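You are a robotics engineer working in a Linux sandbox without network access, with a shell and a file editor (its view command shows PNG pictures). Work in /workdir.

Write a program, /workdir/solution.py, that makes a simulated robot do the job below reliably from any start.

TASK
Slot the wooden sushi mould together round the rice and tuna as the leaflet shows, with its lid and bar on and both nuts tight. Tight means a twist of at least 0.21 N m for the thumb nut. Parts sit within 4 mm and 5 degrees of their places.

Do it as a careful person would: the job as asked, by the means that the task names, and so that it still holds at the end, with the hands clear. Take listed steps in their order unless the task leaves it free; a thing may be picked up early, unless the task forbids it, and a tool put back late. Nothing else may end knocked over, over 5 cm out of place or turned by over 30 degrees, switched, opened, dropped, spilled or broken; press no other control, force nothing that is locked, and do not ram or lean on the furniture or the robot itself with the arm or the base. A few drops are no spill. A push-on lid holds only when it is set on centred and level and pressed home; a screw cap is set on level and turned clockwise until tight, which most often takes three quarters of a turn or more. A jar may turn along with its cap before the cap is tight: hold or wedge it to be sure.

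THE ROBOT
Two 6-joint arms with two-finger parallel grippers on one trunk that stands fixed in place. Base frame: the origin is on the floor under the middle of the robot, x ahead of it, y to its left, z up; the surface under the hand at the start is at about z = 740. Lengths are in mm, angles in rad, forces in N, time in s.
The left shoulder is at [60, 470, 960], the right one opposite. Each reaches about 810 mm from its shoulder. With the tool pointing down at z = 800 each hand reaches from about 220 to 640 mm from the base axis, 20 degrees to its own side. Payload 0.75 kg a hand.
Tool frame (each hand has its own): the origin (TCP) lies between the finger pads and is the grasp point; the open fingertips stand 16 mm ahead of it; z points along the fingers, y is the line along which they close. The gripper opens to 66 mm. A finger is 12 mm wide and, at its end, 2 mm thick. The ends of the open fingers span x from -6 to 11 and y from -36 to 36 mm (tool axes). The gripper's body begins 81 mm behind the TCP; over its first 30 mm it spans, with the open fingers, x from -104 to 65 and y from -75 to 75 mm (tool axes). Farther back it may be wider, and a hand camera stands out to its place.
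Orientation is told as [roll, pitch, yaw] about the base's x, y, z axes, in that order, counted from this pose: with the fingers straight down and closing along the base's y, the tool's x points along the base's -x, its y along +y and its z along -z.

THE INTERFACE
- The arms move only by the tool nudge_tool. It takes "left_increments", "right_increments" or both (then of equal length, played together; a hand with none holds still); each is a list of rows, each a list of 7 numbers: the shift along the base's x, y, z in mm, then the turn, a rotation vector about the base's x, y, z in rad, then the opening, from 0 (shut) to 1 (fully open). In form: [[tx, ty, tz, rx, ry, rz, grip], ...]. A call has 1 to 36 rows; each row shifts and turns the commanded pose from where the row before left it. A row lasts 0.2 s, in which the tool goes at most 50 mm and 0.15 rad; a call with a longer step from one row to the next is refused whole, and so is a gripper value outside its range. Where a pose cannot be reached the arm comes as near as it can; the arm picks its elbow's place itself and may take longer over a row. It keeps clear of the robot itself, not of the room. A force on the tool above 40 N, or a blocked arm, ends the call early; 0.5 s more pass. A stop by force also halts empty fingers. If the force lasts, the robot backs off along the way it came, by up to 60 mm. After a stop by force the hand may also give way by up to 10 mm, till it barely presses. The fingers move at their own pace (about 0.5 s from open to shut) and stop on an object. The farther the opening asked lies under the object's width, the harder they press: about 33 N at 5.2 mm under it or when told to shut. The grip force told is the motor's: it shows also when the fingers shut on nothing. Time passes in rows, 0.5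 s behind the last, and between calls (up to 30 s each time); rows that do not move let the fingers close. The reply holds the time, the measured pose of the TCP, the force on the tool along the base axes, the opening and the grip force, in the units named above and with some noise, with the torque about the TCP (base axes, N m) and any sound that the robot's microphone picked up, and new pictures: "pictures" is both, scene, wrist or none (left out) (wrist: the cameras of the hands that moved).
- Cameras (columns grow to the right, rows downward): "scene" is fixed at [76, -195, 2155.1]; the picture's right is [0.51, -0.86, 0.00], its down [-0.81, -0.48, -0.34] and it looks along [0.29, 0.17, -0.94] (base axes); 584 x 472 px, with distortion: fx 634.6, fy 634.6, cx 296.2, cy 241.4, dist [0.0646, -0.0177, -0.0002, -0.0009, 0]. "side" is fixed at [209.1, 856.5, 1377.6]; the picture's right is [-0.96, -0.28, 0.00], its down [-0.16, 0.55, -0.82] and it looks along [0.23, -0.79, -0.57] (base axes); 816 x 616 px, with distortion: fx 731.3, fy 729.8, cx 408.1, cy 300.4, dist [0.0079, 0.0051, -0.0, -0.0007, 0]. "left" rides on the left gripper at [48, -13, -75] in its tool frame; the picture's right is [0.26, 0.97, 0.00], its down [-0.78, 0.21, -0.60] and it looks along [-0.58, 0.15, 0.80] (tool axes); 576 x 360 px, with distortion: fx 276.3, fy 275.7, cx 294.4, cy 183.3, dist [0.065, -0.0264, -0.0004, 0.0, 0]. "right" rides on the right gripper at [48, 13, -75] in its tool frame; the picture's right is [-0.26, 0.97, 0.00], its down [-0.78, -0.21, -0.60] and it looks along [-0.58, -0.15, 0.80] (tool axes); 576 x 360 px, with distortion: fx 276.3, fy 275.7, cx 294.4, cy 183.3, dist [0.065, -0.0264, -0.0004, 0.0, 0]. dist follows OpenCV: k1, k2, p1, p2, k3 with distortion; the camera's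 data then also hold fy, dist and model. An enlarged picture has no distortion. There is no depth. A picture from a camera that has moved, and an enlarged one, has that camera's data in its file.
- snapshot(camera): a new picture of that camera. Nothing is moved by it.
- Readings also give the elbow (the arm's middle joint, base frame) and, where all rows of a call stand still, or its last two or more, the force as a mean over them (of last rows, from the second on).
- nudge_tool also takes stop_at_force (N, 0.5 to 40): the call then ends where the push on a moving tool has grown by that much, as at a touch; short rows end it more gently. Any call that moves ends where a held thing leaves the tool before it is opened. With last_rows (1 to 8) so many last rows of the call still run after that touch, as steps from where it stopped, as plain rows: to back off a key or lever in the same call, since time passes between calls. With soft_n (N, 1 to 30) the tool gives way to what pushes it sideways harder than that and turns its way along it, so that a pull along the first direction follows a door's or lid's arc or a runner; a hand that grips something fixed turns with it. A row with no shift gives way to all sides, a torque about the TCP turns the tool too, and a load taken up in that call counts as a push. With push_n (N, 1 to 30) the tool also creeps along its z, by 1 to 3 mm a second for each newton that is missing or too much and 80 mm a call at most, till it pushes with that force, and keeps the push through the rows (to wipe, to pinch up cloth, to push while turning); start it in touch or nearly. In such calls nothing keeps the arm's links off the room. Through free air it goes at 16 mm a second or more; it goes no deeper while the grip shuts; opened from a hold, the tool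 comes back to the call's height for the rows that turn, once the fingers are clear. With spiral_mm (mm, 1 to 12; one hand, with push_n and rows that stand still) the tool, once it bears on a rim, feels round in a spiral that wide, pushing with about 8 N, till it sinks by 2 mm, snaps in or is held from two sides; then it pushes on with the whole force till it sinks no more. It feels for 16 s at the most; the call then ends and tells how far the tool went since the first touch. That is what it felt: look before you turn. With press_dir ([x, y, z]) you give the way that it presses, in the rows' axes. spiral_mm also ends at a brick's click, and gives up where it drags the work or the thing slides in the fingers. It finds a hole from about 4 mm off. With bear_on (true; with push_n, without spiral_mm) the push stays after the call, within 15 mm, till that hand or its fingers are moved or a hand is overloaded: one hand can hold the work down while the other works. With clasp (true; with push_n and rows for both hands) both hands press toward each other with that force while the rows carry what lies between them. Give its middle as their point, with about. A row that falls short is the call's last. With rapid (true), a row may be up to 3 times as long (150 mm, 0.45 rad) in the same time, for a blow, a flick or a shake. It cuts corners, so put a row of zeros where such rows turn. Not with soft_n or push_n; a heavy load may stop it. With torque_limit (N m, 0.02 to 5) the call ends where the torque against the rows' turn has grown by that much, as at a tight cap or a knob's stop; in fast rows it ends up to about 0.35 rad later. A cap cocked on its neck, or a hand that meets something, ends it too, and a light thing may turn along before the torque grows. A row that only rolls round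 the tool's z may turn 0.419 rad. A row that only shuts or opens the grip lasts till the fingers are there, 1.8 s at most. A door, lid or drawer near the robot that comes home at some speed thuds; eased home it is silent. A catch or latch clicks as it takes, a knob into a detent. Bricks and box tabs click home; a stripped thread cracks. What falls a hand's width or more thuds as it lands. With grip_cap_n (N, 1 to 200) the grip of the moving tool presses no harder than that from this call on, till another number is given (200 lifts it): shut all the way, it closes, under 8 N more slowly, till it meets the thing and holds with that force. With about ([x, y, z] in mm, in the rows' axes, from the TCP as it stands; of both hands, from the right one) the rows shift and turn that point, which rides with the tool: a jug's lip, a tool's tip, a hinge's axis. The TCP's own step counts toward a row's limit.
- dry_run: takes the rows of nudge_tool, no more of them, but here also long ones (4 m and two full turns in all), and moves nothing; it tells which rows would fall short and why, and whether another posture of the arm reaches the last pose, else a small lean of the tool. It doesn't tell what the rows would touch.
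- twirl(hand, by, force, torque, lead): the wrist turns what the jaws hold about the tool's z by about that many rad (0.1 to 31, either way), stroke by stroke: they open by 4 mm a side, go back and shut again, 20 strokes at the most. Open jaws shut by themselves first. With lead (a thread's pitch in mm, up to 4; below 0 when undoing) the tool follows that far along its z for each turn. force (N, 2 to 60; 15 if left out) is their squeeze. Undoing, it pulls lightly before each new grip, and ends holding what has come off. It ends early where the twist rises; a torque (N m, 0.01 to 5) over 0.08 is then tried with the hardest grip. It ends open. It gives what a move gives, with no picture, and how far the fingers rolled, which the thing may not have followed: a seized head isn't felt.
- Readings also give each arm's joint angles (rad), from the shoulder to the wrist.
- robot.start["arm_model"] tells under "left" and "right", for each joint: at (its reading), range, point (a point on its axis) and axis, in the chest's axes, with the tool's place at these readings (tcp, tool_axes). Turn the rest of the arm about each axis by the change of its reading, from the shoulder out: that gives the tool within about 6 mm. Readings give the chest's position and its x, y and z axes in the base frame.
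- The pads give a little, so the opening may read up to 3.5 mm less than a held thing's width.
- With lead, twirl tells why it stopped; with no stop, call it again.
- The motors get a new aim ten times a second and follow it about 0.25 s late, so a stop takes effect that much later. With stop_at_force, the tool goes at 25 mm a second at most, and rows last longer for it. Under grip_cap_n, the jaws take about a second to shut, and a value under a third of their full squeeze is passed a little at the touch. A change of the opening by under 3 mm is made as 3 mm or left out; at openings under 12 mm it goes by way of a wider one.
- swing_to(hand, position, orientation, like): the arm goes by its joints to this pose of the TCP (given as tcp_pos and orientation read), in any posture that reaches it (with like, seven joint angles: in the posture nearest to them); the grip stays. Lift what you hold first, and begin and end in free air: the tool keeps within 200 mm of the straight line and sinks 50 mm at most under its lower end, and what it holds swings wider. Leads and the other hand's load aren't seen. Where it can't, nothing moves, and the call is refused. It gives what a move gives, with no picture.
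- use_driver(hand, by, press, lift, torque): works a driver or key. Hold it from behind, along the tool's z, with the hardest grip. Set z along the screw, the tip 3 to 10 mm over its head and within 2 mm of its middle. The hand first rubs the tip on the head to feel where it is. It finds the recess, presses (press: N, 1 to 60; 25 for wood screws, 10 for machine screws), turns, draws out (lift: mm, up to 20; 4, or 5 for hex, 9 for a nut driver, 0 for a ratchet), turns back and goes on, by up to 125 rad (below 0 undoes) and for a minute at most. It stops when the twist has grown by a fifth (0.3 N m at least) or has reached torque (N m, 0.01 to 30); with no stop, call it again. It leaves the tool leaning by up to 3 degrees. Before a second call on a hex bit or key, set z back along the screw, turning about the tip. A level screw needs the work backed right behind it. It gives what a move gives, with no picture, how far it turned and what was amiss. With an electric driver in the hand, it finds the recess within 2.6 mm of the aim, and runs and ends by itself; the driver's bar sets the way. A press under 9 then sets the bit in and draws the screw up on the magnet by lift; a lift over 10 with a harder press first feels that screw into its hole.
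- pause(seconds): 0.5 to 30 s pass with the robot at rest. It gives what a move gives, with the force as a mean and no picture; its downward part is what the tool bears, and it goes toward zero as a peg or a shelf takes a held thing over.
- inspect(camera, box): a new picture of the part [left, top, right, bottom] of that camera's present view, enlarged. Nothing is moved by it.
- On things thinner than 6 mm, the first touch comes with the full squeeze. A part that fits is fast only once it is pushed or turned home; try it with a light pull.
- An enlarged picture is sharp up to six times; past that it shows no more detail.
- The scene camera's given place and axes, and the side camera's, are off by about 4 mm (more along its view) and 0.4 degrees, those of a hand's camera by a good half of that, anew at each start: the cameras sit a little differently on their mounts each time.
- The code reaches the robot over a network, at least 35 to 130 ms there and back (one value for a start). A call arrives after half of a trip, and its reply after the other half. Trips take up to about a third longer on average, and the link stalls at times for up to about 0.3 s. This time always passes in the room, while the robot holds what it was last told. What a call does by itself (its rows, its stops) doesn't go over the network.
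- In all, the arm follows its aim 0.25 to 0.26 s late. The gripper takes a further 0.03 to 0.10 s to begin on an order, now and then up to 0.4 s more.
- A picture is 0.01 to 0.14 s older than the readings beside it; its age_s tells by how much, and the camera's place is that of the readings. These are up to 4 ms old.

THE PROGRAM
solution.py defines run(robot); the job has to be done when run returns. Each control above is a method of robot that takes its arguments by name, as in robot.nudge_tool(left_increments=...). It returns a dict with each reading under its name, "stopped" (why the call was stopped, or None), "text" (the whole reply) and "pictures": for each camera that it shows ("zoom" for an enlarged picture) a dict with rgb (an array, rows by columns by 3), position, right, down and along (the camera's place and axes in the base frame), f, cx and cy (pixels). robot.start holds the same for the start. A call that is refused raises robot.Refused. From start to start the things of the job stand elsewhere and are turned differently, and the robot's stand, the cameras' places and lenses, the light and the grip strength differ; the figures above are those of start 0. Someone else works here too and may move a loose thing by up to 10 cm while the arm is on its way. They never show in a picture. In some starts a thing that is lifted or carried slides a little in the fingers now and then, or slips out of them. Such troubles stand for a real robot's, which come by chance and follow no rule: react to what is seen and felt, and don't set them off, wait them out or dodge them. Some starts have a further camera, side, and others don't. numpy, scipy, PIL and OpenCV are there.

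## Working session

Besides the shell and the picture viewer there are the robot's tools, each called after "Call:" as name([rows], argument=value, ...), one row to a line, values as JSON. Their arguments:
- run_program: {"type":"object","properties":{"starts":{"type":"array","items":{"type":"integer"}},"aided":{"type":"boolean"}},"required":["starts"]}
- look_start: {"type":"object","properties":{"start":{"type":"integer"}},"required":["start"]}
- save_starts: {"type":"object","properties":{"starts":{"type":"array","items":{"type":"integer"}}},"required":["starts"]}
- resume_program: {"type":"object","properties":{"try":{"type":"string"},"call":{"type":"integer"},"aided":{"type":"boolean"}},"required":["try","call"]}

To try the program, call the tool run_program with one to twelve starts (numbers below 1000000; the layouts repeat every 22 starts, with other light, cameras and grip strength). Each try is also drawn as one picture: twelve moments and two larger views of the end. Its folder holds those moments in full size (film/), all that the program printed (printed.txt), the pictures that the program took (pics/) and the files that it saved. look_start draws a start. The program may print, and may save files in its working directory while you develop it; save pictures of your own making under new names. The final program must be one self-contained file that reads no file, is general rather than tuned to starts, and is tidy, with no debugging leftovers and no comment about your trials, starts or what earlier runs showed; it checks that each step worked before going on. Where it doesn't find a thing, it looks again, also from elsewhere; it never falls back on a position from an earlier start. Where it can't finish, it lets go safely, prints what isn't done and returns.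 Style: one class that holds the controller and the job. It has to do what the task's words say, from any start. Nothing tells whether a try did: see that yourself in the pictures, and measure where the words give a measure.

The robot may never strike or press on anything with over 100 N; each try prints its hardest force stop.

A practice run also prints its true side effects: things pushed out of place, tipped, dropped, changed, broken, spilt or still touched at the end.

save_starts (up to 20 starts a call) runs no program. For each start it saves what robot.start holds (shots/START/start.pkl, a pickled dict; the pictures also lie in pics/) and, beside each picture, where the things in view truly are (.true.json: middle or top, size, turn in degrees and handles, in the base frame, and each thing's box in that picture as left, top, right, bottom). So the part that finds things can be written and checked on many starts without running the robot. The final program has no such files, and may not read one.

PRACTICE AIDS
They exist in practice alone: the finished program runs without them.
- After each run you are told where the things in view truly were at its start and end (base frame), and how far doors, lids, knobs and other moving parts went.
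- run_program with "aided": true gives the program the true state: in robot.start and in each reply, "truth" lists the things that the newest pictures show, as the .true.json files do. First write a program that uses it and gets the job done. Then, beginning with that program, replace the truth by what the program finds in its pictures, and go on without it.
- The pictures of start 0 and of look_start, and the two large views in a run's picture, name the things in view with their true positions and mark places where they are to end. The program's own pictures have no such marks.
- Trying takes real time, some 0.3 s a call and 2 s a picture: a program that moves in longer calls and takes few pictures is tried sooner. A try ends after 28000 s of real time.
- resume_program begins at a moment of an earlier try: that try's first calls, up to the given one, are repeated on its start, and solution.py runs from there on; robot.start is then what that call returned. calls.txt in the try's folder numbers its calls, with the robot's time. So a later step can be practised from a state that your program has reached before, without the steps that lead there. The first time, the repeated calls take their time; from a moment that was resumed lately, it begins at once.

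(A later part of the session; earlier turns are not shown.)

```bash
cd /workdir && cat dev/src/c_models.py
```

```text
# ------------------------------------------------------------------ the parts (origin under the middle, x lengthwise)

POST, STUD_TOP = 126.0, 132.0


def slotted(length, slot, slot_side):
    """A wall with two cross slots, cut from above (slot_side 1) or from below (-1)."""
    spine, teeth = ((0, 24.5), (24.5, 50)) if slot_side > 0 else ((25.5, 50), (0, 25.5))
    tooth = length / 2 - slot - 6.6
    return solid([block(length, 12, *spine), block(2 * slot - 13.2, 12, *teeth)]
                 + [block(tooth, 12, *teeth, x=side * (length - tooth) / 2) for side in (-1, 1)])


def mould_base():
    pieces = [block(290, 130, 0, 2), block(288, 127, 2, 19.8, bevel=1.5), block(159, 49, 17, 28, bevel=1.5)]
    for side in (-1, 1):
        pieces += [block(120, 10, 17, 27.5, y=43 * side, bevel=1.5), block(28, 80, 17, 27.3, x=POST * side, bevel=1),
                   rod(17, 27.3, 96, POST * side), rod(8, 96, STUD_TOP, POST * side, bevel=1)]
    return solid(pieces)


def food(width):
    return {'rice': solid([block(155, width - 0.5, 0, 24, bevel=5)], creased=False, rough=1.0),
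            'tuna': solid([block(76, width, 0, 11, bevel=2)], rough=0.4)}


SQUEEZED = food(44.4)
MODELS = {
    'base': mould_base(),
    **food(46),
    'long wall': slotted(220, 86, 1),
    'end wall': slotted(110, 31, -1),
    'lid': solid([block(157, 48, 0, 14, bevel=1.5), block(70, 24, 11, 32, bevel=1.5)]),
    'bar': solid([block(290, 26, 0, 14)], [rod(9.6, 0, 14, POST * side) for side in (-1, 1)]),
    'nut': solid([rod(24, 0, 5), rod(30, 3.8, 14.8), rod(28.2, 10, 16)], [rod(8.4, 0, 16)]),
    'board': solid([block(800, 300, 0, 9, bevel=2)]),
}
# How a part looks from above, largest first: its colour against the table's, the height of its widest face,
# and the turns about its length (in quarters) in which it may lie.
LOOKS = {kind: Record(colour=np.array(colour), top=top, lies=lies) for kind, (colour, top, lies) in {
    'board': ((-0.7, -0.27, -0.57), 9, [0]), 'base': ((0.45, -0.11, -0.13), 20, [0]),
    'bar': ((-0.58, 0.09, -0.05), 14, [0, 1]), 'rice': ((0.75, -0.22, -0.44), 24, [0, 1]),
    'lid': ((0.3, -0.1, -0.08), 14, [0, 2]), 'long wall': ((0.55, -0.12, -0.17), 50, [0, 1, -1]),
    'end wall': ((-0.04, 0.14, 0.14), 50, [0, 1, -1]), 'tuna': ((-0.65, 0.75, 0), 11, [0]),
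    'nut': ((-0.85, 0.06, 0.7), 16, [0, 1, -1])}.items()}
# Where the fingers take a part: how far from its middle at most, and what counts as far; its width there, the
# lowest place for their tips and the top; and how hard they squeeze (N).
HOLDS = {kind: Record(reach=reach, lever=lever, width=width, low=low, top=top, squeeze=squeeze)
         for kind, (reach, lever, width, low, top, squeeze) in {
             'rice': (30, 20, 46, 9, 24, 4), 'tuna': (12, 20, 46, 2.5, 11, 4), 'long wall': (60, 15, 12, 39, 50, 200),
             'end wall': (36, 7, 12, 35, 50, 200), 'lid': (24, 20, 24, 19, 32, 200), 'bar': (120, 15, 26, 3, 14, 200),
             'nut': (0, 1, 30, 4, 16, 200)}.items()}


def seat_at(kind, place, entry, fit, slack=3.0, lead=(0, 0, 25), spin=0.0, floor=0.0, clear=0):
    """A part's place on the base.

    It comes by way of lead and is aligned within fit while it is clear of all; at the height of entry it
    begins to go in, and it has to end within slack. The fingertips stay above the floor.
    """
    return Record(kind=kind, goal=pose(place, Z * spin), entry=entry, hover=max(entry, clear) + 4, fit=fit,
                  slack=slack, lead=np.array(lead), floor=floor)


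# The leaflet's steps, in their order.
SEATS = [seat_at('rice', (0, 0, 28), 0, 0.9, 1.8),
         *[seat_at('tuna', (38.8 * side, 0, 52), 0, 0.9, 2.2, (8 * side, 0, 25)) for side in (1, -1)],
         *[seat_at('long wall', (0, 31 * side, 20), 8, 0.7, lead=(0, 12 * side, 40), floor=63.5) for side in (1, -1)],
         *[seat_at('end wall', (86 * side, 0, 20), 25, 0.8, spin=np.pi / 2, floor=63.5, clear=50) for side in (-1, 1)],
         seat_at('lid', (0, 0, 63), 7, 0.8),
         seat_at('bar', (0, 0, 96), 36, 0.7),
         *[seat_at('nut', (POST * side, 0, 117), 15, 0.7) for side in (-1, 1)]]
# How far down a nut is screwed, the wrist's roll to each side in a stroke, and the twist that counts as tight,
# with a margin for the wrist's friction.
THREAD, STROKE, TIGHT = 7.0, 2.7, 0.32
# What it costs to put a part down and take it anew, beside the costs of awkward grasps.
DETOUR = 6.0
# How a part may shift unseen: lying on the table and when let go (in its own axes), and held (in the hand's).
NUDGED, SETTLED, SLID = spread((7, 7, 1), (1, 1, 4)), spread(4, 3), spread((5, 0.5, 5), (1, 7, 1))
# The table under the board with the leaflet leaning behind it (in the board's frame), and the robot's own deck.
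DESK = solid([block(1600, 1000, -40, 0),
              wedge(np.array([[230 * x, 400 if y > 0 else 270 + 100 * z, 135 + 135 * z] for x, y, z in SIGNS], float))])
DECK = solid([block(500, 1200, 600, 825, x=-65)])


# ------------------------------------------------------------------ the arms

DOWN = np.diag([-1.0, 1.0, -1.0])
JOINTS = [0, 1, 3, 4, 5, 6]
FULL_GAP = 66.0
# How far each joint trails its command for friction and for the arm's weight, and the run it needs to slide evenly (rad).
FRICTION, SAG, RUN_UP = np.array([2.3, 14, 7.3, 2.7, 3.8, 2.2]) / 1000, np.array([0, 20, 7.5, 0, 1, 0]) / 1000, 0.012
# What the model of the arm's errors leaves unexplained.
WANDER = spread(0.6, 0.15)
FINGERTIP = np.array([3.8, 0.0, 15.7])
# Sections through a finger: tool z, least and greatest x, inner and outer face beyond half the gap.
FINGER = np.array([[15.7, -1.2, 8.7, 0.0, 1.8], [-22, -14.0, 15.9, 3.4, 19.2],
                   [-50, -24, 29, 6, 28], [-81, -27, 26, 6, 28]])
HAND_BODY = solid([block(70, 150, -115, -81, x=-10), block(70, 44, -150, -83, x=-69),
                   block(30, 54, -112, -81, x=50), block(70, 54, -215, -115, x=-5)])
LINK = solid([block(90, 100, -45, 345)])
# The wrist in the tool's frame, how far from the shoulder it may go, and the elbow's least bend.
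WRIST, STRETCH, LEAST_BEND = np.array([0, 0, -199.7]), 592.0, 0.31
# How much wider than a part the fingers open to take it, and to let it go.
OPENING, RELEASE = 16, 5


@functools.lru_cache(maxsize=None)
def fingers(gap, blunt=False):
    """Both fingers at this opening; blunt ones lack the very tips, which may brush what is near."""
    sections = FINGER.copy()
    sections[0] += 0.12 * blunt * (FINGER[1] - FINGER[0])
    return solid([wedge(np.array([[ends[z][1 + x], side * (gap / 2 + ends[z][3 + y]), ends[z][0]]
                                  for x, y, z in SIGNS.clip(0)]))
                  for ends in zip(sections, sections[1:]) for side in (-1, 1)], creased=False)


def pinch(place, spin, pitch, roll=0.0):
    """A hand from above with its TCP at this place; pitch turns it about its closing line, roll across that."""
    return pose(place, Z * spin) @ pose(turn=X * roll) @ pose(turn=Y * pitch) @ pose(turn=DOWN)


def rank(part):
    return list(LOOKS).index(part.name)


def spins(kind):
    """The turns about its upright that leave a part looking the same."""
    count = 16 if kind == 'nut' else 2
    return np.arange(count) * 2 * np.pi / count


@functools.lru_cache(maxsize=None)
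def grasps(kind):
    """Ways to take a part: the hand's pose in its frame before and after the fingers square it, and a cost."""
    hold, found = HOLDS[kind], []
    pitches, rolls = np.linspace(-0.75, 0.75, 11), (0, -0.1, 0.1, -0.2, 0.2, -0.3, 0.3, -0.45, 0.45)
    shifts = np.unique(np.linspace(-hold.reach, hold.reach, 9))
    for spin, pitch, roll, shift in itertools.product(spins(kind), pitches, rolls, shifts):
        height = hold.low + 2.5 * abs(pitch) + abs(roll) * (hold.width + OPENING) / 2
        if roll and (kind == 'nut' or height + abs(roll) * hold.width / 2 > hold.top - 2):
            continue
        tips = pose(-FINGERTIP * (kind != 'nut', 0, 1))
        found.append(Record(askew=pinch((shift, 0, height), spin, pitch, roll) @ tips, roll=roll,
                            square=pinch((shift, 0, height), spin, pitch) @ tips,
                            cost=4 * pitch ** 2 + 15 * abs(roll) + abs(shift) / hold.lever))
    return found


def within_reach(hand):
    """A hand's pose in its shoulder's frame, shifted level as far as the arm's length demands."""
    wrist = apply(hand, WRIST)
    excess = norm(wrist[:2]) - np.sqrt(max(STRETCH ** 2 - wrist[2] ** 2, 0))
    return pose(-max(excess, 0) * unit(wrist * (1, 1, 0))) @ hand


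def forward(chain, angles):
    """The tool's pose, its steps per joint turn (in its own axes), and the joints' places."""
    frame, axes, places = np.eye(4), [], []
    for axis, point, turn in zip(chain.axes, chain.points, angles - chain.home):
        axes.append(frame[:3, :3] @ axis)
        places.append(apply(frame, point))
        rotation = cv2.Rodrigues(axis * turn)[0]
        frame = frame @ pose(point - rotation @ point, rotation)
    frame, axes, places = frame @ chain.tool, np.array(axes), np.array(places)
    return frame, np.r_[(np.cross(axes, frame[:3, 3] - places) @ frame[:3, :3]).T, (axes @ frame[:3, :3]).T], places


def solve(chain, frame, angles=None):
    """The joint angles that bring the tool to the pose, or as near as they can."""
    angles = (chain.home if angles is None else angles).copy()
    scale = np.repeat((1.0, 200.0), 3)
    for _ in range(40):
        reached, jacobian, _ = forward(chain, angles)
        jacobian = jacobian * scale[:, None]
        step = np.linalg.solve(jacobian.T @ jacobian + np.eye(6), jacobian.T @ (offset(reached, frame) * scale))
        angles += step * min(1.0, 0.4 / (np.abs(step).max() + 1e-12))
        angles[2] = max(angles[2], chain.limits[2, 0])
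        if np.abs(step).max() < 1e-5:
            break
    angles[5] = wrap(angles[5])
    return angles
```

```bash
cd /workdir && cat dev/src/d_estimate.py
```

```text
# ------------------------------------------------------------------ the controller and the job

class MouldBuilder:
    """Assembles the sushi mould.

    One Kalman filter holds the poses of all parts and cameras and the errors of the arms' joints.
    Every picture corrects it through the parts' edges, and every move is planned from it.
    """

    def __init__(self, robot):
        self.robot, self.reply = robot, robot.start
        self.random = np.random.default_rng(0)
        self.state, self.doubt = np.zeros(0), np.zeros((0, 0))
        self.lost = [self.add_node(kind, None, np.eye(4), spread(0, 0), model=MODELS[kind], seat=None, done=False)
                     for kind in LOOKS for _ in range(max(1, sum(seat.kind == kind for seat in SEATS)))]
        self.parts, self.clips, (self.board, self.base) = [], [], self.lost[:2]
        self.calibrated, self.tries = False, collections.Counter()
        self.board.rest, self.base.rest = pose(turn=-Z * np.pi / 2), pose(turn=Z * np.pi / 2)
        self.left, self.right = self.arms = [self.add_arm(name) for name in ('left', 'right')]
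        self.scene = self.add_camera('scene', None, spread((3, 3, 6), 0.3))

    # -------------------------------------------------------------- what is known

    def add_unknowns(self, doubt):
        slot = slice(len(self.state), len(self.state) + len(doubt))
        self.state, self.doubt = np.r_[self.state, np.zeros(len(doubt))], np.pad(self.doubt, (0, len(doubt)))
        self.doubt[slot, slot] = doubt
        return slot

    def add_node(self, name, parent, rest, doubt, **more):
        return Record(slot=self.add_unknowns(doubt), name=name, parent=parent, rest=rest, chain=None, **more)

    def add_camera(self, name, arm, doubt):
        lens = make_view(self.robot.start['pictures'][name])
        lens.image = lens.rgb = None
        return self.add_node(name, arm, inverse(arm.reading) @ lens.frame if arm else lens.frame, doubt, lens=lens)

    def add_arm(self, name):
        model = self.reply['arm_model'][name]
        home, points, axes, limits = (np.array(model[key])[JOINTS] for key in ('at', 'point', 'axis', 'range'))
        shoulder = points[1]
        stand = self.add_node('stand', None, pose(shoulder + self.reply['chest position']), spread(4, 0.4))
        arm = self.add_node(name, stand, np.eye(4), WANDER, side=np.sign(shoulder[1]), grip=1.0, held=None)
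        tool = pose(model['tcp'] - shoulder, Rotation.from_matrix(np.transpose(model['tool_axes'])).as_matrix())
        arm.chain = Record(home=home, points=points - shoulder, axes=unit(axes), limits=limits, tool=tool)
        arm.bias = self.add_unknowns(np.diag([0.02, 0.02, 0.02, 0.05, 0.05, 0.04]) ** 2)
        self.read(arm)
        arm.shoulder = stand.rest[:3, 3]
        arm.trim, arm.way = -SAG, np.ones(6)
        self.lose_track(arm)
        arm.camera = self.add_camera(name, arm, spread(2.2, 0.25))
        return arm

    def read(self, arm):
        """Takes over the arm's readings from the last reply."""
        turn = Rotation.from_euler('xyz', self.reply[arm.name + '_orientation']).as_matrix()
        arm.reading, arm.gap = pose(self.reply[arm.name + '_tcp_pos'], turn @ DOWN), self.reply[arm.name + '_finger_gap']
        arm.angles = solve(arm.chain, inverse(arm.parent.rest) @ arm.reading,
                           np.array(self.reply[arm.name + '_joint angles'])[JOINTS])

    def locate(self, node):
        """A node's pose, and how it steps (in its own axes) with each unknown."""
        if node is None:
            return np.eye(4), np.zeros((6, len(self.state)))
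        frame, steps = self.locate(node.parent)
        if node.chain:
            tool, jacobian, _ = forward(node.chain, node.angles + self.state[node.bias])
            frame, steps = frame @ tool, carried(tool) @ steps
            steps[:, node.bias] += jacobian
        own = moved(node.rest, self.state[node.slot])
        steps = carried(own) @ steps
        steps[:, node.slot] += np.eye(6)
        return frame @ own, steps

    def where(self, node):
        return self.locate(node)[0]

    def relation(self, one, two):
        """The second node's pose in the frame of the first, and its steps."""
        (first, first_steps), (second, second_steps) = self.locate(one), self.locate(two)
        frame = inverse(first) @ second
        return frame, second_steps - carried(frame) @ first_steps

    def loosen(self, node, doubt):
        self.doubt[node.slot, node.slot] += doubt

    def attach(self, part, parent):
        """From now on the part moves with this parent."""
        change = np.eye(len(self.state))
        part.rest, change[part.slot] = self.relation(parent, part)
        part.parent, self.state[part.slot] = parent, 0
        self.doubt = change @ self.doubt @ change.T

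    def place(self, part, parent, frame, doubt):
        """Forgets where the part was, and takes it to have this pose on this parent."""
        part.parent, part.rest, self.state[part.slot] = parent, frame, 0
        self.doubt[part.slot] = self.doubt[:, part.slot] = 0
        self.loosen(part, doubt)

    def relations(self, camera, parts):
        frames, steps = zip(*(self.relation(camera, part) for part in parts))
        return frames, np.concatenate(steps)

    def correct(self, camera, parts, fit, doubt):
        """Takes fitted poses into the filter; doubt is what the fit started from."""
        steps, before = self.relations(camera, parts)[1], self.state
        gain = self.doubt @ steps.T @ np.linalg.inv(doubt)
        for _ in range(3):
            miss = np.concatenate([offset(*pair) for pair in zip(self.relations(camera, parts)[0], fit.frames)])
            self.state = before + gain @ (miss + steps @ (self.state - before))
        doubt = self.doubt + gain @ (fit.doubt - doubt) @ gain.T
        self.doubt = (doubt + doubt.T) / 2

    # -------------------------------------------------------------- looking

    def arm_solids(self, arm, angles=None, jaws=None):
        """The fingers, the hand's body, the forearm and the upper arm as (solid, pose), now or at these readings."""
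        stand = self.where(arm.parent)
        tool, _, places = forward(arm.chain, (arm.angles if angles is None else angles) + self.state[arm.bias])
        hand, places = stand @ moved(tool, self.state[arm.slot]), apply(stand, places)
        solids = [(jaws or fingers(round(arm.gap)), hand), (HAND_BODY, hand)]
        for start, end in (places[[2, 4]], places[[1, 2]]):
            along = unit(end - start)
            side = unit(np.cross(along, Z) + 1e-6 * Y)
            solids.append((LINK, pose(start, np.c_[np.cross(side, along), side, along])))
        return solids

    def blockers(self, camera):
        """What may hide an edge from this camera: (owner, solid, inverse pose, margin)."""
        found = [(part, part.model, self.where(part), -0.2) for part in self.parts if part is not self.board]
        for arm in self.arms:
            solids = self.arm_solids(arm)
            found += [(arm, *solids[0], 1.2)] if arm is camera.parent else [(arm, *each, 4.0) for each in solids]
        return [(owner, model, inverse(frame), margin) for owner, model, frame, margin in found]

    def in_view(self, view, camera, part, edges, blockers):
        """Which of these points of the part lie in the picture, with nothing in front of them."""
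        points, frame = apply(self.where(part), edges[:, :3]), self.where(camera)
        shown, points = in_picture(view, apply(inverse(frame), points)), points + 2 * unit(frame[:3, 3] - points)
        for owner, model, back, margin in blockers:
            if owner is not part:
                shown[shown] = ~hides(model, apply(back, frame[:3, 3]), apply(back, points[shown]), margin)
        return shown

    def visible_edges(self, view, camera, part, blockers):
        """The part's edges that this picture should show, some pixels apart."""
        frame = self.relation(camera, part)[0]
        edges = outline(part.model, inverse(frame)[:3, 3])
        edges = edges[self.in_view(view, camera, part, edges, blockers)]
        ends = [project(view, apply(frame, edges[:, :3] + reach * edges[:, 3:6])) for reach in (0, SPACING)]
        return edges[np.diff(np.cumsum(norm(ends[1] - ends[0])) // 5, prepend=0) > 0]

    def match(self, view, camera, parts, edges):
        """Fits these parts together; takes in those that the picture bears out, and returns them."""
        while parts:
            frames, steps = self.relations(camera, parts)
            doubt = steps @ self.doubt @ steps.T + block_diag(*[spread(0.1, 0.05)] * len(parts))
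            fit = fit_edges(view, frames, edges, doubt, self.random)
            self.note(view, camera, parts, frames, edges, fit)
            good = fit.support > 0.45
            if good.all():
                self.correct(camera, parts, fit, doubt)
                break
            parts, edges = (list(itertools.compress(each, good)) for each in (parts, edges))
        return parts

    def examine(self, view, camera, parts):
        """Fits all of these parts that show well enough; returns those found, and those missed."""
        blockers = self.blockers(camera)
        edges = [self.visible_edges(view, camera, part, blockers) for part in parts]
        shown = [len(each) >= 15 for each in edges]
        parts, edges = (list(itertools.compress(each, shown)) for each in (parts, edges))
        found = self.match(view, camera, parts, edges)
        return found, [part for part in parts if part not in found]

    def find_fingertips(self, arm, view):
        """Learns how the camera sits on the open hand."""
        tips = self.add_node('fingertips', arm, np.eye(4), spread(0.05, 0.01), model=fingers(FULL_GAP))
        edges = self.visible_edges(view, arm.camera, tips, [])
        return self.match(view, arm.camera, [tips], [edges[edges[:, 2] > -15]])

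    def note(self, *a):
        pass

    def log(self, *a):
        pass

    def film(self, *a):
        pass

    def photograph(self, camera, points=None):
        """A new picture, enlarged round these points."""
        lens = camera.lens
        middle, half = lens.size / 2, lens.size / 2
        if points is not None:
            pixels = project(lens, apply(inverse(self.where(camera)), points)).clip(0, lens.size)
            half = half * np.clip((np.ptp(pixels, axis=0) / lens.size).max() + 0.03, 1 / 6, 1)
            middle = ((pixels.min(0) + pixels.max(0)) / 2).clip(half, lens.size - half)
        box = [int(each) for each in (*(middle - half), *(middle + half))]
        return make_view(self.robot.inspect(camera=camera.name, box=box)['pictures']['zoom'])

    def corners(self, parts, margin=0):
        return np.concatenate([apply(self.where(part), part.model.box + margin * SIGNS) for part in parts])

    def reconsider(self, view, camera, part, doubt):
        """Whether the picture shows the part; it is taken to have shifted, within this doubt, if that fits clearly better."""
        edges = [self.visible_edges(view, camera, part, self.blockers(camera))]
        if len(edges[0]) < 15:
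            return False
        frames, steps = self.relations(camera, [part])
        known = steps @ self.doubt @ steps.T + spread(0.1, 0.05)
        stayed, shifted = (fit_edges(view, frames, edges, known + doubt * share, self.random) for share in (0.01, 1))
        self.note(view, camera, [part], frames, edges, stayed)
        self.note(view, camera, [part], frames, edges, shifted)
        if shifted.support[0] < max(0.5, stayed.support[0] + 0.15) or len(edges[0]) < 30:
            if part.parent is not camera.parent or camera is self.scene:
                self.match(view, camera, [part], edges)
            return stayed.support[0] > 0.45
        self.loosen(part, doubt)
        self.correct(camera, [part], shifted, known + doubt)
        self.loosen(part, doubt / 30)
        return True

    def look(self, camera, points=None):
        """Corrects all parts by a new picture; returns those that it should show and doesn't."""
        return self.examine(self.photograph(camera, points), camera, self.parts)[1]

    def sight(self, camera, part, doubt, points=None):
        """Corrects all parts by a new picture; tells whether it shows this one, which may have shifted."""
        view = self.photograph(camera, points)
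        self.examine(view, camera, [each for each in self.parts if each is not part])
        return self.reconsider(view, camera, part, doubt)
```

```bash
cd /workdir && cat dev/src/d_search.py dev/src/e_motion.py
```

```text
    # -------------------------------------------------------------- searching

    def free_pixels(self, view, camera):
        """The pixels that show the table or the board, for all that is known."""
        frame, pixels = self.where(camera), np.dstack(np.meshgrid(*(np.arange(2, size, 4) for size in view.size)))
        rays = np.dstack([(pixels - view.centre) / view.f, np.ones(pixels.shape[:2])]).reshape(-1, 3) @ frame[:3, :3].T
        points = frame[:3, 3] + rays * (TABLE + 1 - frame[2, 3]) / rays[:, 2:].clip(max=-0.01)
        solids = [(model, back, margin + 1) for owner, model, back, margin in self.blockers(camera)
                  if owner.parent not in self.lost] + [(DECK, np.eye(4), 0)]
        solids += [(DESK, inverse(lifted(self.where(self.board), -15)), 0)] if self.board in self.parts else []
        hidden = np.any([hides(model, apply(back, frame[:3, 3]), apply(back, points), margin)
                         for model, back, margin in solids], 0)
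        return cv2.resize(1 - hidden.reshape(pixels.shape[:2]).astype(np.float32), tuple(view.size))

    def resting(self, part, frame):
        """The pose on the board, and its doubt, in which a part comes to rest from this level one."""
        frame = inverse(self.where(self.board)) @ frame
        points, middle = apply(frame, part.model.points), apply(frame, part.model.middle)
        heights = points[:, 2] - points[:, 2].min()
        floor = self.board.model.high[2] * (np.abs(points[:, :2]) < self.board.model.high[:2]).all(1) - heights
        levers = np.c_[np.ones(len(points)), (points - middle)[:, :2]]
        planes = np.array([linprog([1, *shift], -levers, -floor, bounds=[(None, None), (-1, 1), (-1, 1)]).x
                           for shift in 3 * SIGNS[:4, 1:]])
        steps = np.c_[np.zeros((4, 2)), planes[:, 0] - points[:, 2].min(), planes[:, 2], -planes[:, 1], np.zeros(4)]
        rest = pose(middle) @ pose(steps.mean(0)[:3], steps.mean(0)[3:]) @ pose(-middle) @ frame
        lean = 0.2 * norm(steps.mean(0)[3:])
        doubt = np.cov(steps.T) + spread((5, 5, 0.5 + 15 * lean), np.degrees(lean) + np.array([0.5, 0.5, 4]))
        across = carried(pose(-middle) @ rest)
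        return rest, across @ doubt @ across.T

    def candidates(self, view, camera, part):
        """Level poses in which the picture's colours may show the part, likeliest first."""
        look, frame, found = LOOKS[part.name], self.where(camera), []
        pixels = likeness(view, frame, self.free_pixels(view, camera), look.colour)
        for quarters in look.lies:
            lie = pose(turn=X * quarters * np.pi / 2)
            length, width, height = np.abs(lie[:3, :3] @ part.model.size)
            cells = from_above(view, frame, pixels, (height if quarters else look.top) + 5 * (part is not self.board))
            found += [(score * (0.8 if quarters else 1), pose((x, y, TABLE + height / 2), Z * turn) @ lie @ pose(-part.model.middle))
                      for score, x, y, turn in blots(cells, length, width, part.name == 'nut' and not quarters)]
        found.sort(key=lambda each: -each[0])
        self.log('  candidates', part.name, [(round(float(s), 2), f[:2, 3].round().tolist(), round(f[2, 2])) for s, f in found[:4]])
        return [(score, frame) for score, frame in found[:6] if score > max(0.14, 0.5 * found[0][0])]

    def search(self, view, camera, part):
        """Looks for a lost part in the picture, and checks the likely places in enlarged ones."""
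        before, trials, near = self.where(part), [], None
        for score, frame in self.candidates(view, camera, part):
            if part in (self.board, self.base) and frame[:3, 0] @ before[:3, 0] < 0:
                frame = frame @ pose(turn=Z * np.pi)
            guess = (None, frame, spread((20, 20, 2), (0.2, 0.2, 3))) if part is self.board else (
                self.board, *self.resting(part, frame))
            self.place(part, *guess)
            if near is None or norm(frame[:3, 3] - near) > 25:
                near, close = frame[:3, 3], self.photograph(camera, self.corners([part], 25))
            edges = [self.visible_edges(close, camera, part, self.blockers(camera))]
            whole = outline(part.model, self.relation(part, camera)[0][:3, 3])
            shown = self.in_view(close, camera, part, whole, self.blockers(camera)).mean()
            self.log('  trial', score, shown)
            if len(edges[0]) >= 20 and shown > (0.5 if camera is self.scene else 0.92):
                frames, steps = self.relations(camera, [part])
                doubt = steps @ self.doubt @ steps.T
                fit = fit_edges(close, frames, edges, doubt, self.random)
                self.note(close, camera, [part], frames, edges, fit)
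                trials += [(fit.support[0] + score, guess, fit, doubt)] * int(fit.support[0] > 0.54)
                if fit.support[0] > 0.65:
                    break
        if not trials:
            self.place(part, None, before, spread(0, 0))
            return
        _, guess, fit, doubt = max(trials, key=lambda trial: trial[0])
        self.place(part, *guess)
        self.correct(camera, [part], fit, doubt)
        self.log('FOUND', part.name, camera.name, apply(self.where(part), part.model.middle), 'support', fit.support[0])
        self.lost.remove(part)
        self.parts = sorted([*self.parts, part], key=rank)

    def lose(self, part):
        self.log('LOST', part.name)
        self.parts.remove(part)
        part.seat, part.done = None, False
        self.lost = sorted([*self.lost, part], key=rank)

    def search_all(self, camera, points=None):
        """Corrects the known parts by a new picture, and looks in it for the lost ones."""
        view = self.photograph(camera, points)
        self.examine(view, camera, [part for part in self.parts if part.parent not in self.lost])
        for part in list(self.lost):
            if part is self.board or self.board in self.parts:
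                self.search(view, camera, part)

    # -------------------------------------------------------------- moving

    def other(self, arm):
        return self.right if arm is self.left else self.left

    def aim(self, arm, hand, near=None):
        """The joint readings at which the hand truly has this pose."""
        local = inverse(self.where(arm.parent)) @ hand @ inverse(moved(arm.rest, self.state[arm.slot]))
        return solve(arm.chain, local, near) - self.state[arm.bias]

    def take(self, reply):
        """Takes in a move's reply; the farther a hand has gone, the less is known of its place."""
        self.reply = reply
        for arm in self.arms:
            before = arm.reading
            self.read(arm)
            gone = norm(offset(before, arm.reading) * np.repeat((1, 150), 3))
            kept = np.exp(-(gone + 15 * (gone > 0.3)) / 400)
            self.state[arm.slot] *= kept
            self.doubt[arm.slot] *= kept
            self.doubt[:, arm.slot] *= kept
            self.loosen(arm, (1 - kept ** 2) * WANDER)

    def row(self, arm, frame):
        """The row that takes the commanded pose on to this one. The robot rounds rows to 0.1 mm and 0.01 degree."""
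        shift, turn = (frame - arm.sent)[:3, 3].round(1), np.radians(np.degrees(rotvec(frame @ inverse(arm.sent))).round(2))
        arm.sent = pose(arm.sent[:3, 3] + shift, (pose(turn=turn) @ arm.sent)[:3, :3])
        return [*shift.tolist(), *turn.tolist(), arm.grip]

    def send(self, commands, **options):
        """Plays joint commands, given for each arm that moves, as rows. False if they were cut short."""
        rows = {arm: [] for arm in commands}
        for angles in zip(*commands.values()):
            ends = [forward(arm.chain, each)[0] for arm, each in zip(commands, angles)]
            steps = [offset(arm.sent, end) for arm, end in zip(commands, ends)]
            count = int(max(max(norm(step[:3]) / 46, norm(step[3:]) / 0.14) for step in steps)) + 1
            for arm, start, step in zip(commands, [arm.sent for arm in commands], steps):
                rows[arm] += [self.row(arm, moved(start, step * (index + 1) / count)) for index in range(count)]
        for first in range(0, len(rows[arm]), 36):
            self.take(self.robot.nudge_tool(**options, **{
                arm.name + '_increments': each[first:first + 36] for arm, each in rows.items()}))
            if self.reply['stopped'] or 'out of reach' in self.reply['text']:
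                for arm in commands:
                    self.lose_track(arm)
                return False
        return True

    def lose_track(self, arm):
        """After a call that ends by itself, the commanded pose is known only to be near the measured one."""
        arm.target = arm.stuck = arm.angles
        arm.sent, arm.anchored = forward(arm.chain, arm.angles)[0], False

    def anchor(self, arm):
        """In free air, sets the commanded pose to what it is taken to be."""
        frame = arm.parent.rest @ arm.sent
        self.take(self.robot.swing_to(
            hand=arm.name, position=frame[:3, 3].tolist(), like=np.insert(arm.angles, 2, 0).tolist(),
            orientation=Rotation.from_matrix(frame[:3, :3] @ DOWN).as_euler('xyz').tolist()))
        arm.anchored = True

    def commands(self, arm, path):
        """The commands that take the joints along the path in spite of their sag and friction."""
        commands = []
        for angles in path:
            ahead = (angles - arm.stuck) * arm.way
            back = ahead < -0.002
            arm.way, arm.stuck = np.where(back, -arm.way, arm.way), np.where(back | (ahead > 0), angles, arm.stuck)
            commands.append(angles + arm.trim + arm.way * FRICTION)
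            commands[-1][2] = max(commands[-1][2], LEAST_BEND)
        arm.target = path[-1]
        return commands

    def learn(self, arm, most):
        """Puts the joints' miss of their aim down to the arm's sag, up to so many rad."""
        miss = (arm.target - arm.angles).clip(-most, most)
        arm.trim = (arm.trim + miss - 0.55 * miss.clip(-0.004, 0.004)).clip(-0.1, 0.1)

    def follow(self, arm, path, learn=0.03, **options):
        """Takes the joints along a path; False if the arm was stopped."""
        done = self.send({arm: self.commands(arm, path)}, **options)
        self.learn(arm, learn * done)
        if arm.held and not self.holding(arm):
            raise Setback(f'the {arm.held.name} has slipped from the fingers')
        return done

    def line(self, arm, start, end, pace):
        """Joint angles from one set to another, with the hand's height changing evenly; pace is in mm a row."""
        first, last = (forward(arm.chain, angles)[0] for angles in (start, end))
        swing = np.abs(end - start) @ (0.6, 0.4, 0.4, 0.6, 0.5, 0.6)
        count = int(max(norm(last[:3, 3] - first[:3, 3]), 300 * swing) / pace) + 1
        path = []
        for share in np.arange(1, count) / count:
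            angles = start + share * (end - start)
            frame = forward(arm.chain, angles)[0]
            frame[2, 3] = first[2, 3] + share * (last[2, 3] - first[2, 3])
            path.append(solve(arm.chain, within_reach(frame), angles))
        return [*path, end]

    def go(self, arm, hand, pace=6.0, learn=0.03):
        """Moves the hand straight on to a true pose nearby."""
        start, end = (forward(arm.chain, angles)[0]
                      for angles in (arm.target, self.aim(arm, self.reachable(arm, hand), arm.target)))
        step = offset(start, end)
        count, path = int(max(norm(step[:3]), 150 * norm(step[3:])) / pace) + 1, [arm.target]
        for share in np.arange(1, count + 1) / count:
            path.append(solve(arm.chain, moved(start, share * step), path[-1]))
        return self.follow(arm, path[1:], learn)

    def glide(self, arm, hand, lead, learn=0.03):
        """Comes to a pose from a little way off, slowly and with every joint sliding, which lands best."""
        end = self.aim(arm, hand, arm.angles)
        run = end - self.aim(arm, self.reachable(arm, pose(lead) @ hand), end)
        way = np.where(np.abs(run) > 0.002, np.sign(run), (1, 1, 1, -1, 1, 1))
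        start = end - way * np.maximum(np.abs(run), RUN_UP)
        path = self.line(arm, arm.target, start, 10.0)
        count = max(10, round(norm(lead) / 3))
        return self.follow(arm, [*path, start, *np.linspace(start, end, count + 1)[1:]], learn)

    def wiggle(self, arm, hand, radius):
        """Circles the hand level round a pose, which works a part past the edges that it rests on."""
        turns = np.arange(1, 21) * np.pi / 4
        radii = radius * np.minimum(turns / np.pi, (turns[-1] - turns) / np.pi).clip(max=1)
        return self.follow(arm, [self.aim(arm, pose(each * np.array([np.cos(turn), np.sin(turn), 0])) @ hand, arm.target)
                                 for each, turn in zip(radii, turns)], learn=0)

    def reachable(self, arm, hand):
        """The pose, drawn toward the shoulder if it lies beyond the arm's reach."""
        stand = self.where(arm.parent)
        return stand @ within_reach(inverse(stand) @ hand)

    def obstacles(self, *but):
        """All that the arms must keep clear of, as (solid, pose)."""
        found = [(DECK, np.eye(4))] + [(part.model, self.where(part)) for part in self.parts if part not in but]
        return found + [(DESK, self.where(self.board))] if self.board in self.parts else found

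    def room(self, arm, angles, gap, obstacles, load=()):
        """The arm's least clearance at these readings, with its load given as (solid, pose in the hand)."""
        solids = self.arm_solids(arm, angles, fingers(round(gap), True))[:3]
        solids += [(model, solids[0][1] @ frame) for model, frame in load]
        return min(separation(model, other, back @ frame) - 4 * (model in (HAND_BODY, LINK))
                   for model, back in [(model, inverse(frame)) for model, frame in solids] for other, frame in obstacles)

    def travel(self, arm, hand):
        """Takes the hand to a pose in free air, over whatever is in the way."""
        start, hand = self.where(arm), self.reachable(arm, hand)
        obstacles = self.obstacles(arm.held) + self.arm_solids(self.other(arm))
        load = [(arm.held.model, self.relation(arm, arm.held)[0])] if arm.held else []
        end, pace, routes = self.aim(arm, hand), 25 if arm.held else 32, []
        for rise in range(0, 181, 30):
            height = max(start[2, 3], hand[2, 3]) + rise
            up, over = (self.aim(arm, self.reachable(arm, lifted(frame, height - frame[2, 3])), near)
                        for frame, near in ((start, arm.angles), (hand, end)))
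            across = self.line(arm, up, over, pace)
            room = min(self.room(arm, angles, arm.gap, obstacles, load) for angles in [up, *across])
            routes.append((room, self.line(arm, arm.target, up, pace) + across + self.line(arm, over, end, pace / 2)))
            if room > 18 or height > 1030:
                break
        room, path = max(routes, key=lambda route: route[0])
        self.log('travel', arm.name, hand[:3, 3], 'room', round(room), 'rise', rise)
        if not self.follow(arm, path):
            raise Setback(f'the {arm.name} arm was stopped on its way')
        if not arm.anchored:
            self.anchor(arm)

    def set_grip(self, arm, gap, squeeze=200):
        arm.grip = float(np.clip(gap / FULL_GAP, 0, 1))
        self.take(self.robot.nudge_tool(grip_cap_n=squeeze, **{
            arm.name + '_increments': [self.row(arm, arm.sent)] * (2 if gap else 8)}))

    def view_pose(self, arm, target, azimuth, elevation, distance):
        """The hand's pose from which its camera sees the target just over the fingertips."""
        sight = -pose(turn=Z * azimuth)[:3, :3] @ (np.cos(elevation), 0, np.sin(elevation))
        ray = arm.camera.rest[:3, :3] @ unit(Z - 0.2 * Y)
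        turn = Rotation.align_vectors([sight, unit(np.cross(Z, sight))], [ray, Y], weights=[100, 1])[0].as_matrix()
        return pose(target - sight * distance - turn @ arm.camera.rest[:3, 3], turn)

    def stand_by(self, arm, hand):
        """Takes the open hand to this pose, unless it is there."""
        if norm(offset(self.where(arm), self.reachable(arm, hand)) * np.repeat((1, 150), 3)) > 30:
            arm.grip = 1.0
            self.travel(arm, hand)

    def park(self, arm):
        """Takes the hand back over the robot's deck, out of the scene camera's view of the table."""
        self.stand_by(arm, pinch((70, 190 * arm.side, 1010), -arm.side * np.pi / 2, 0))

    def watch(self, arm):
        """Takes the hand to where its camera sees the other hand work at the mould."""
        self.stand_by(arm, self.view_pose(arm, apply(self.where(self.base), 60 * Z), arm.side, 0.6, 400))
```

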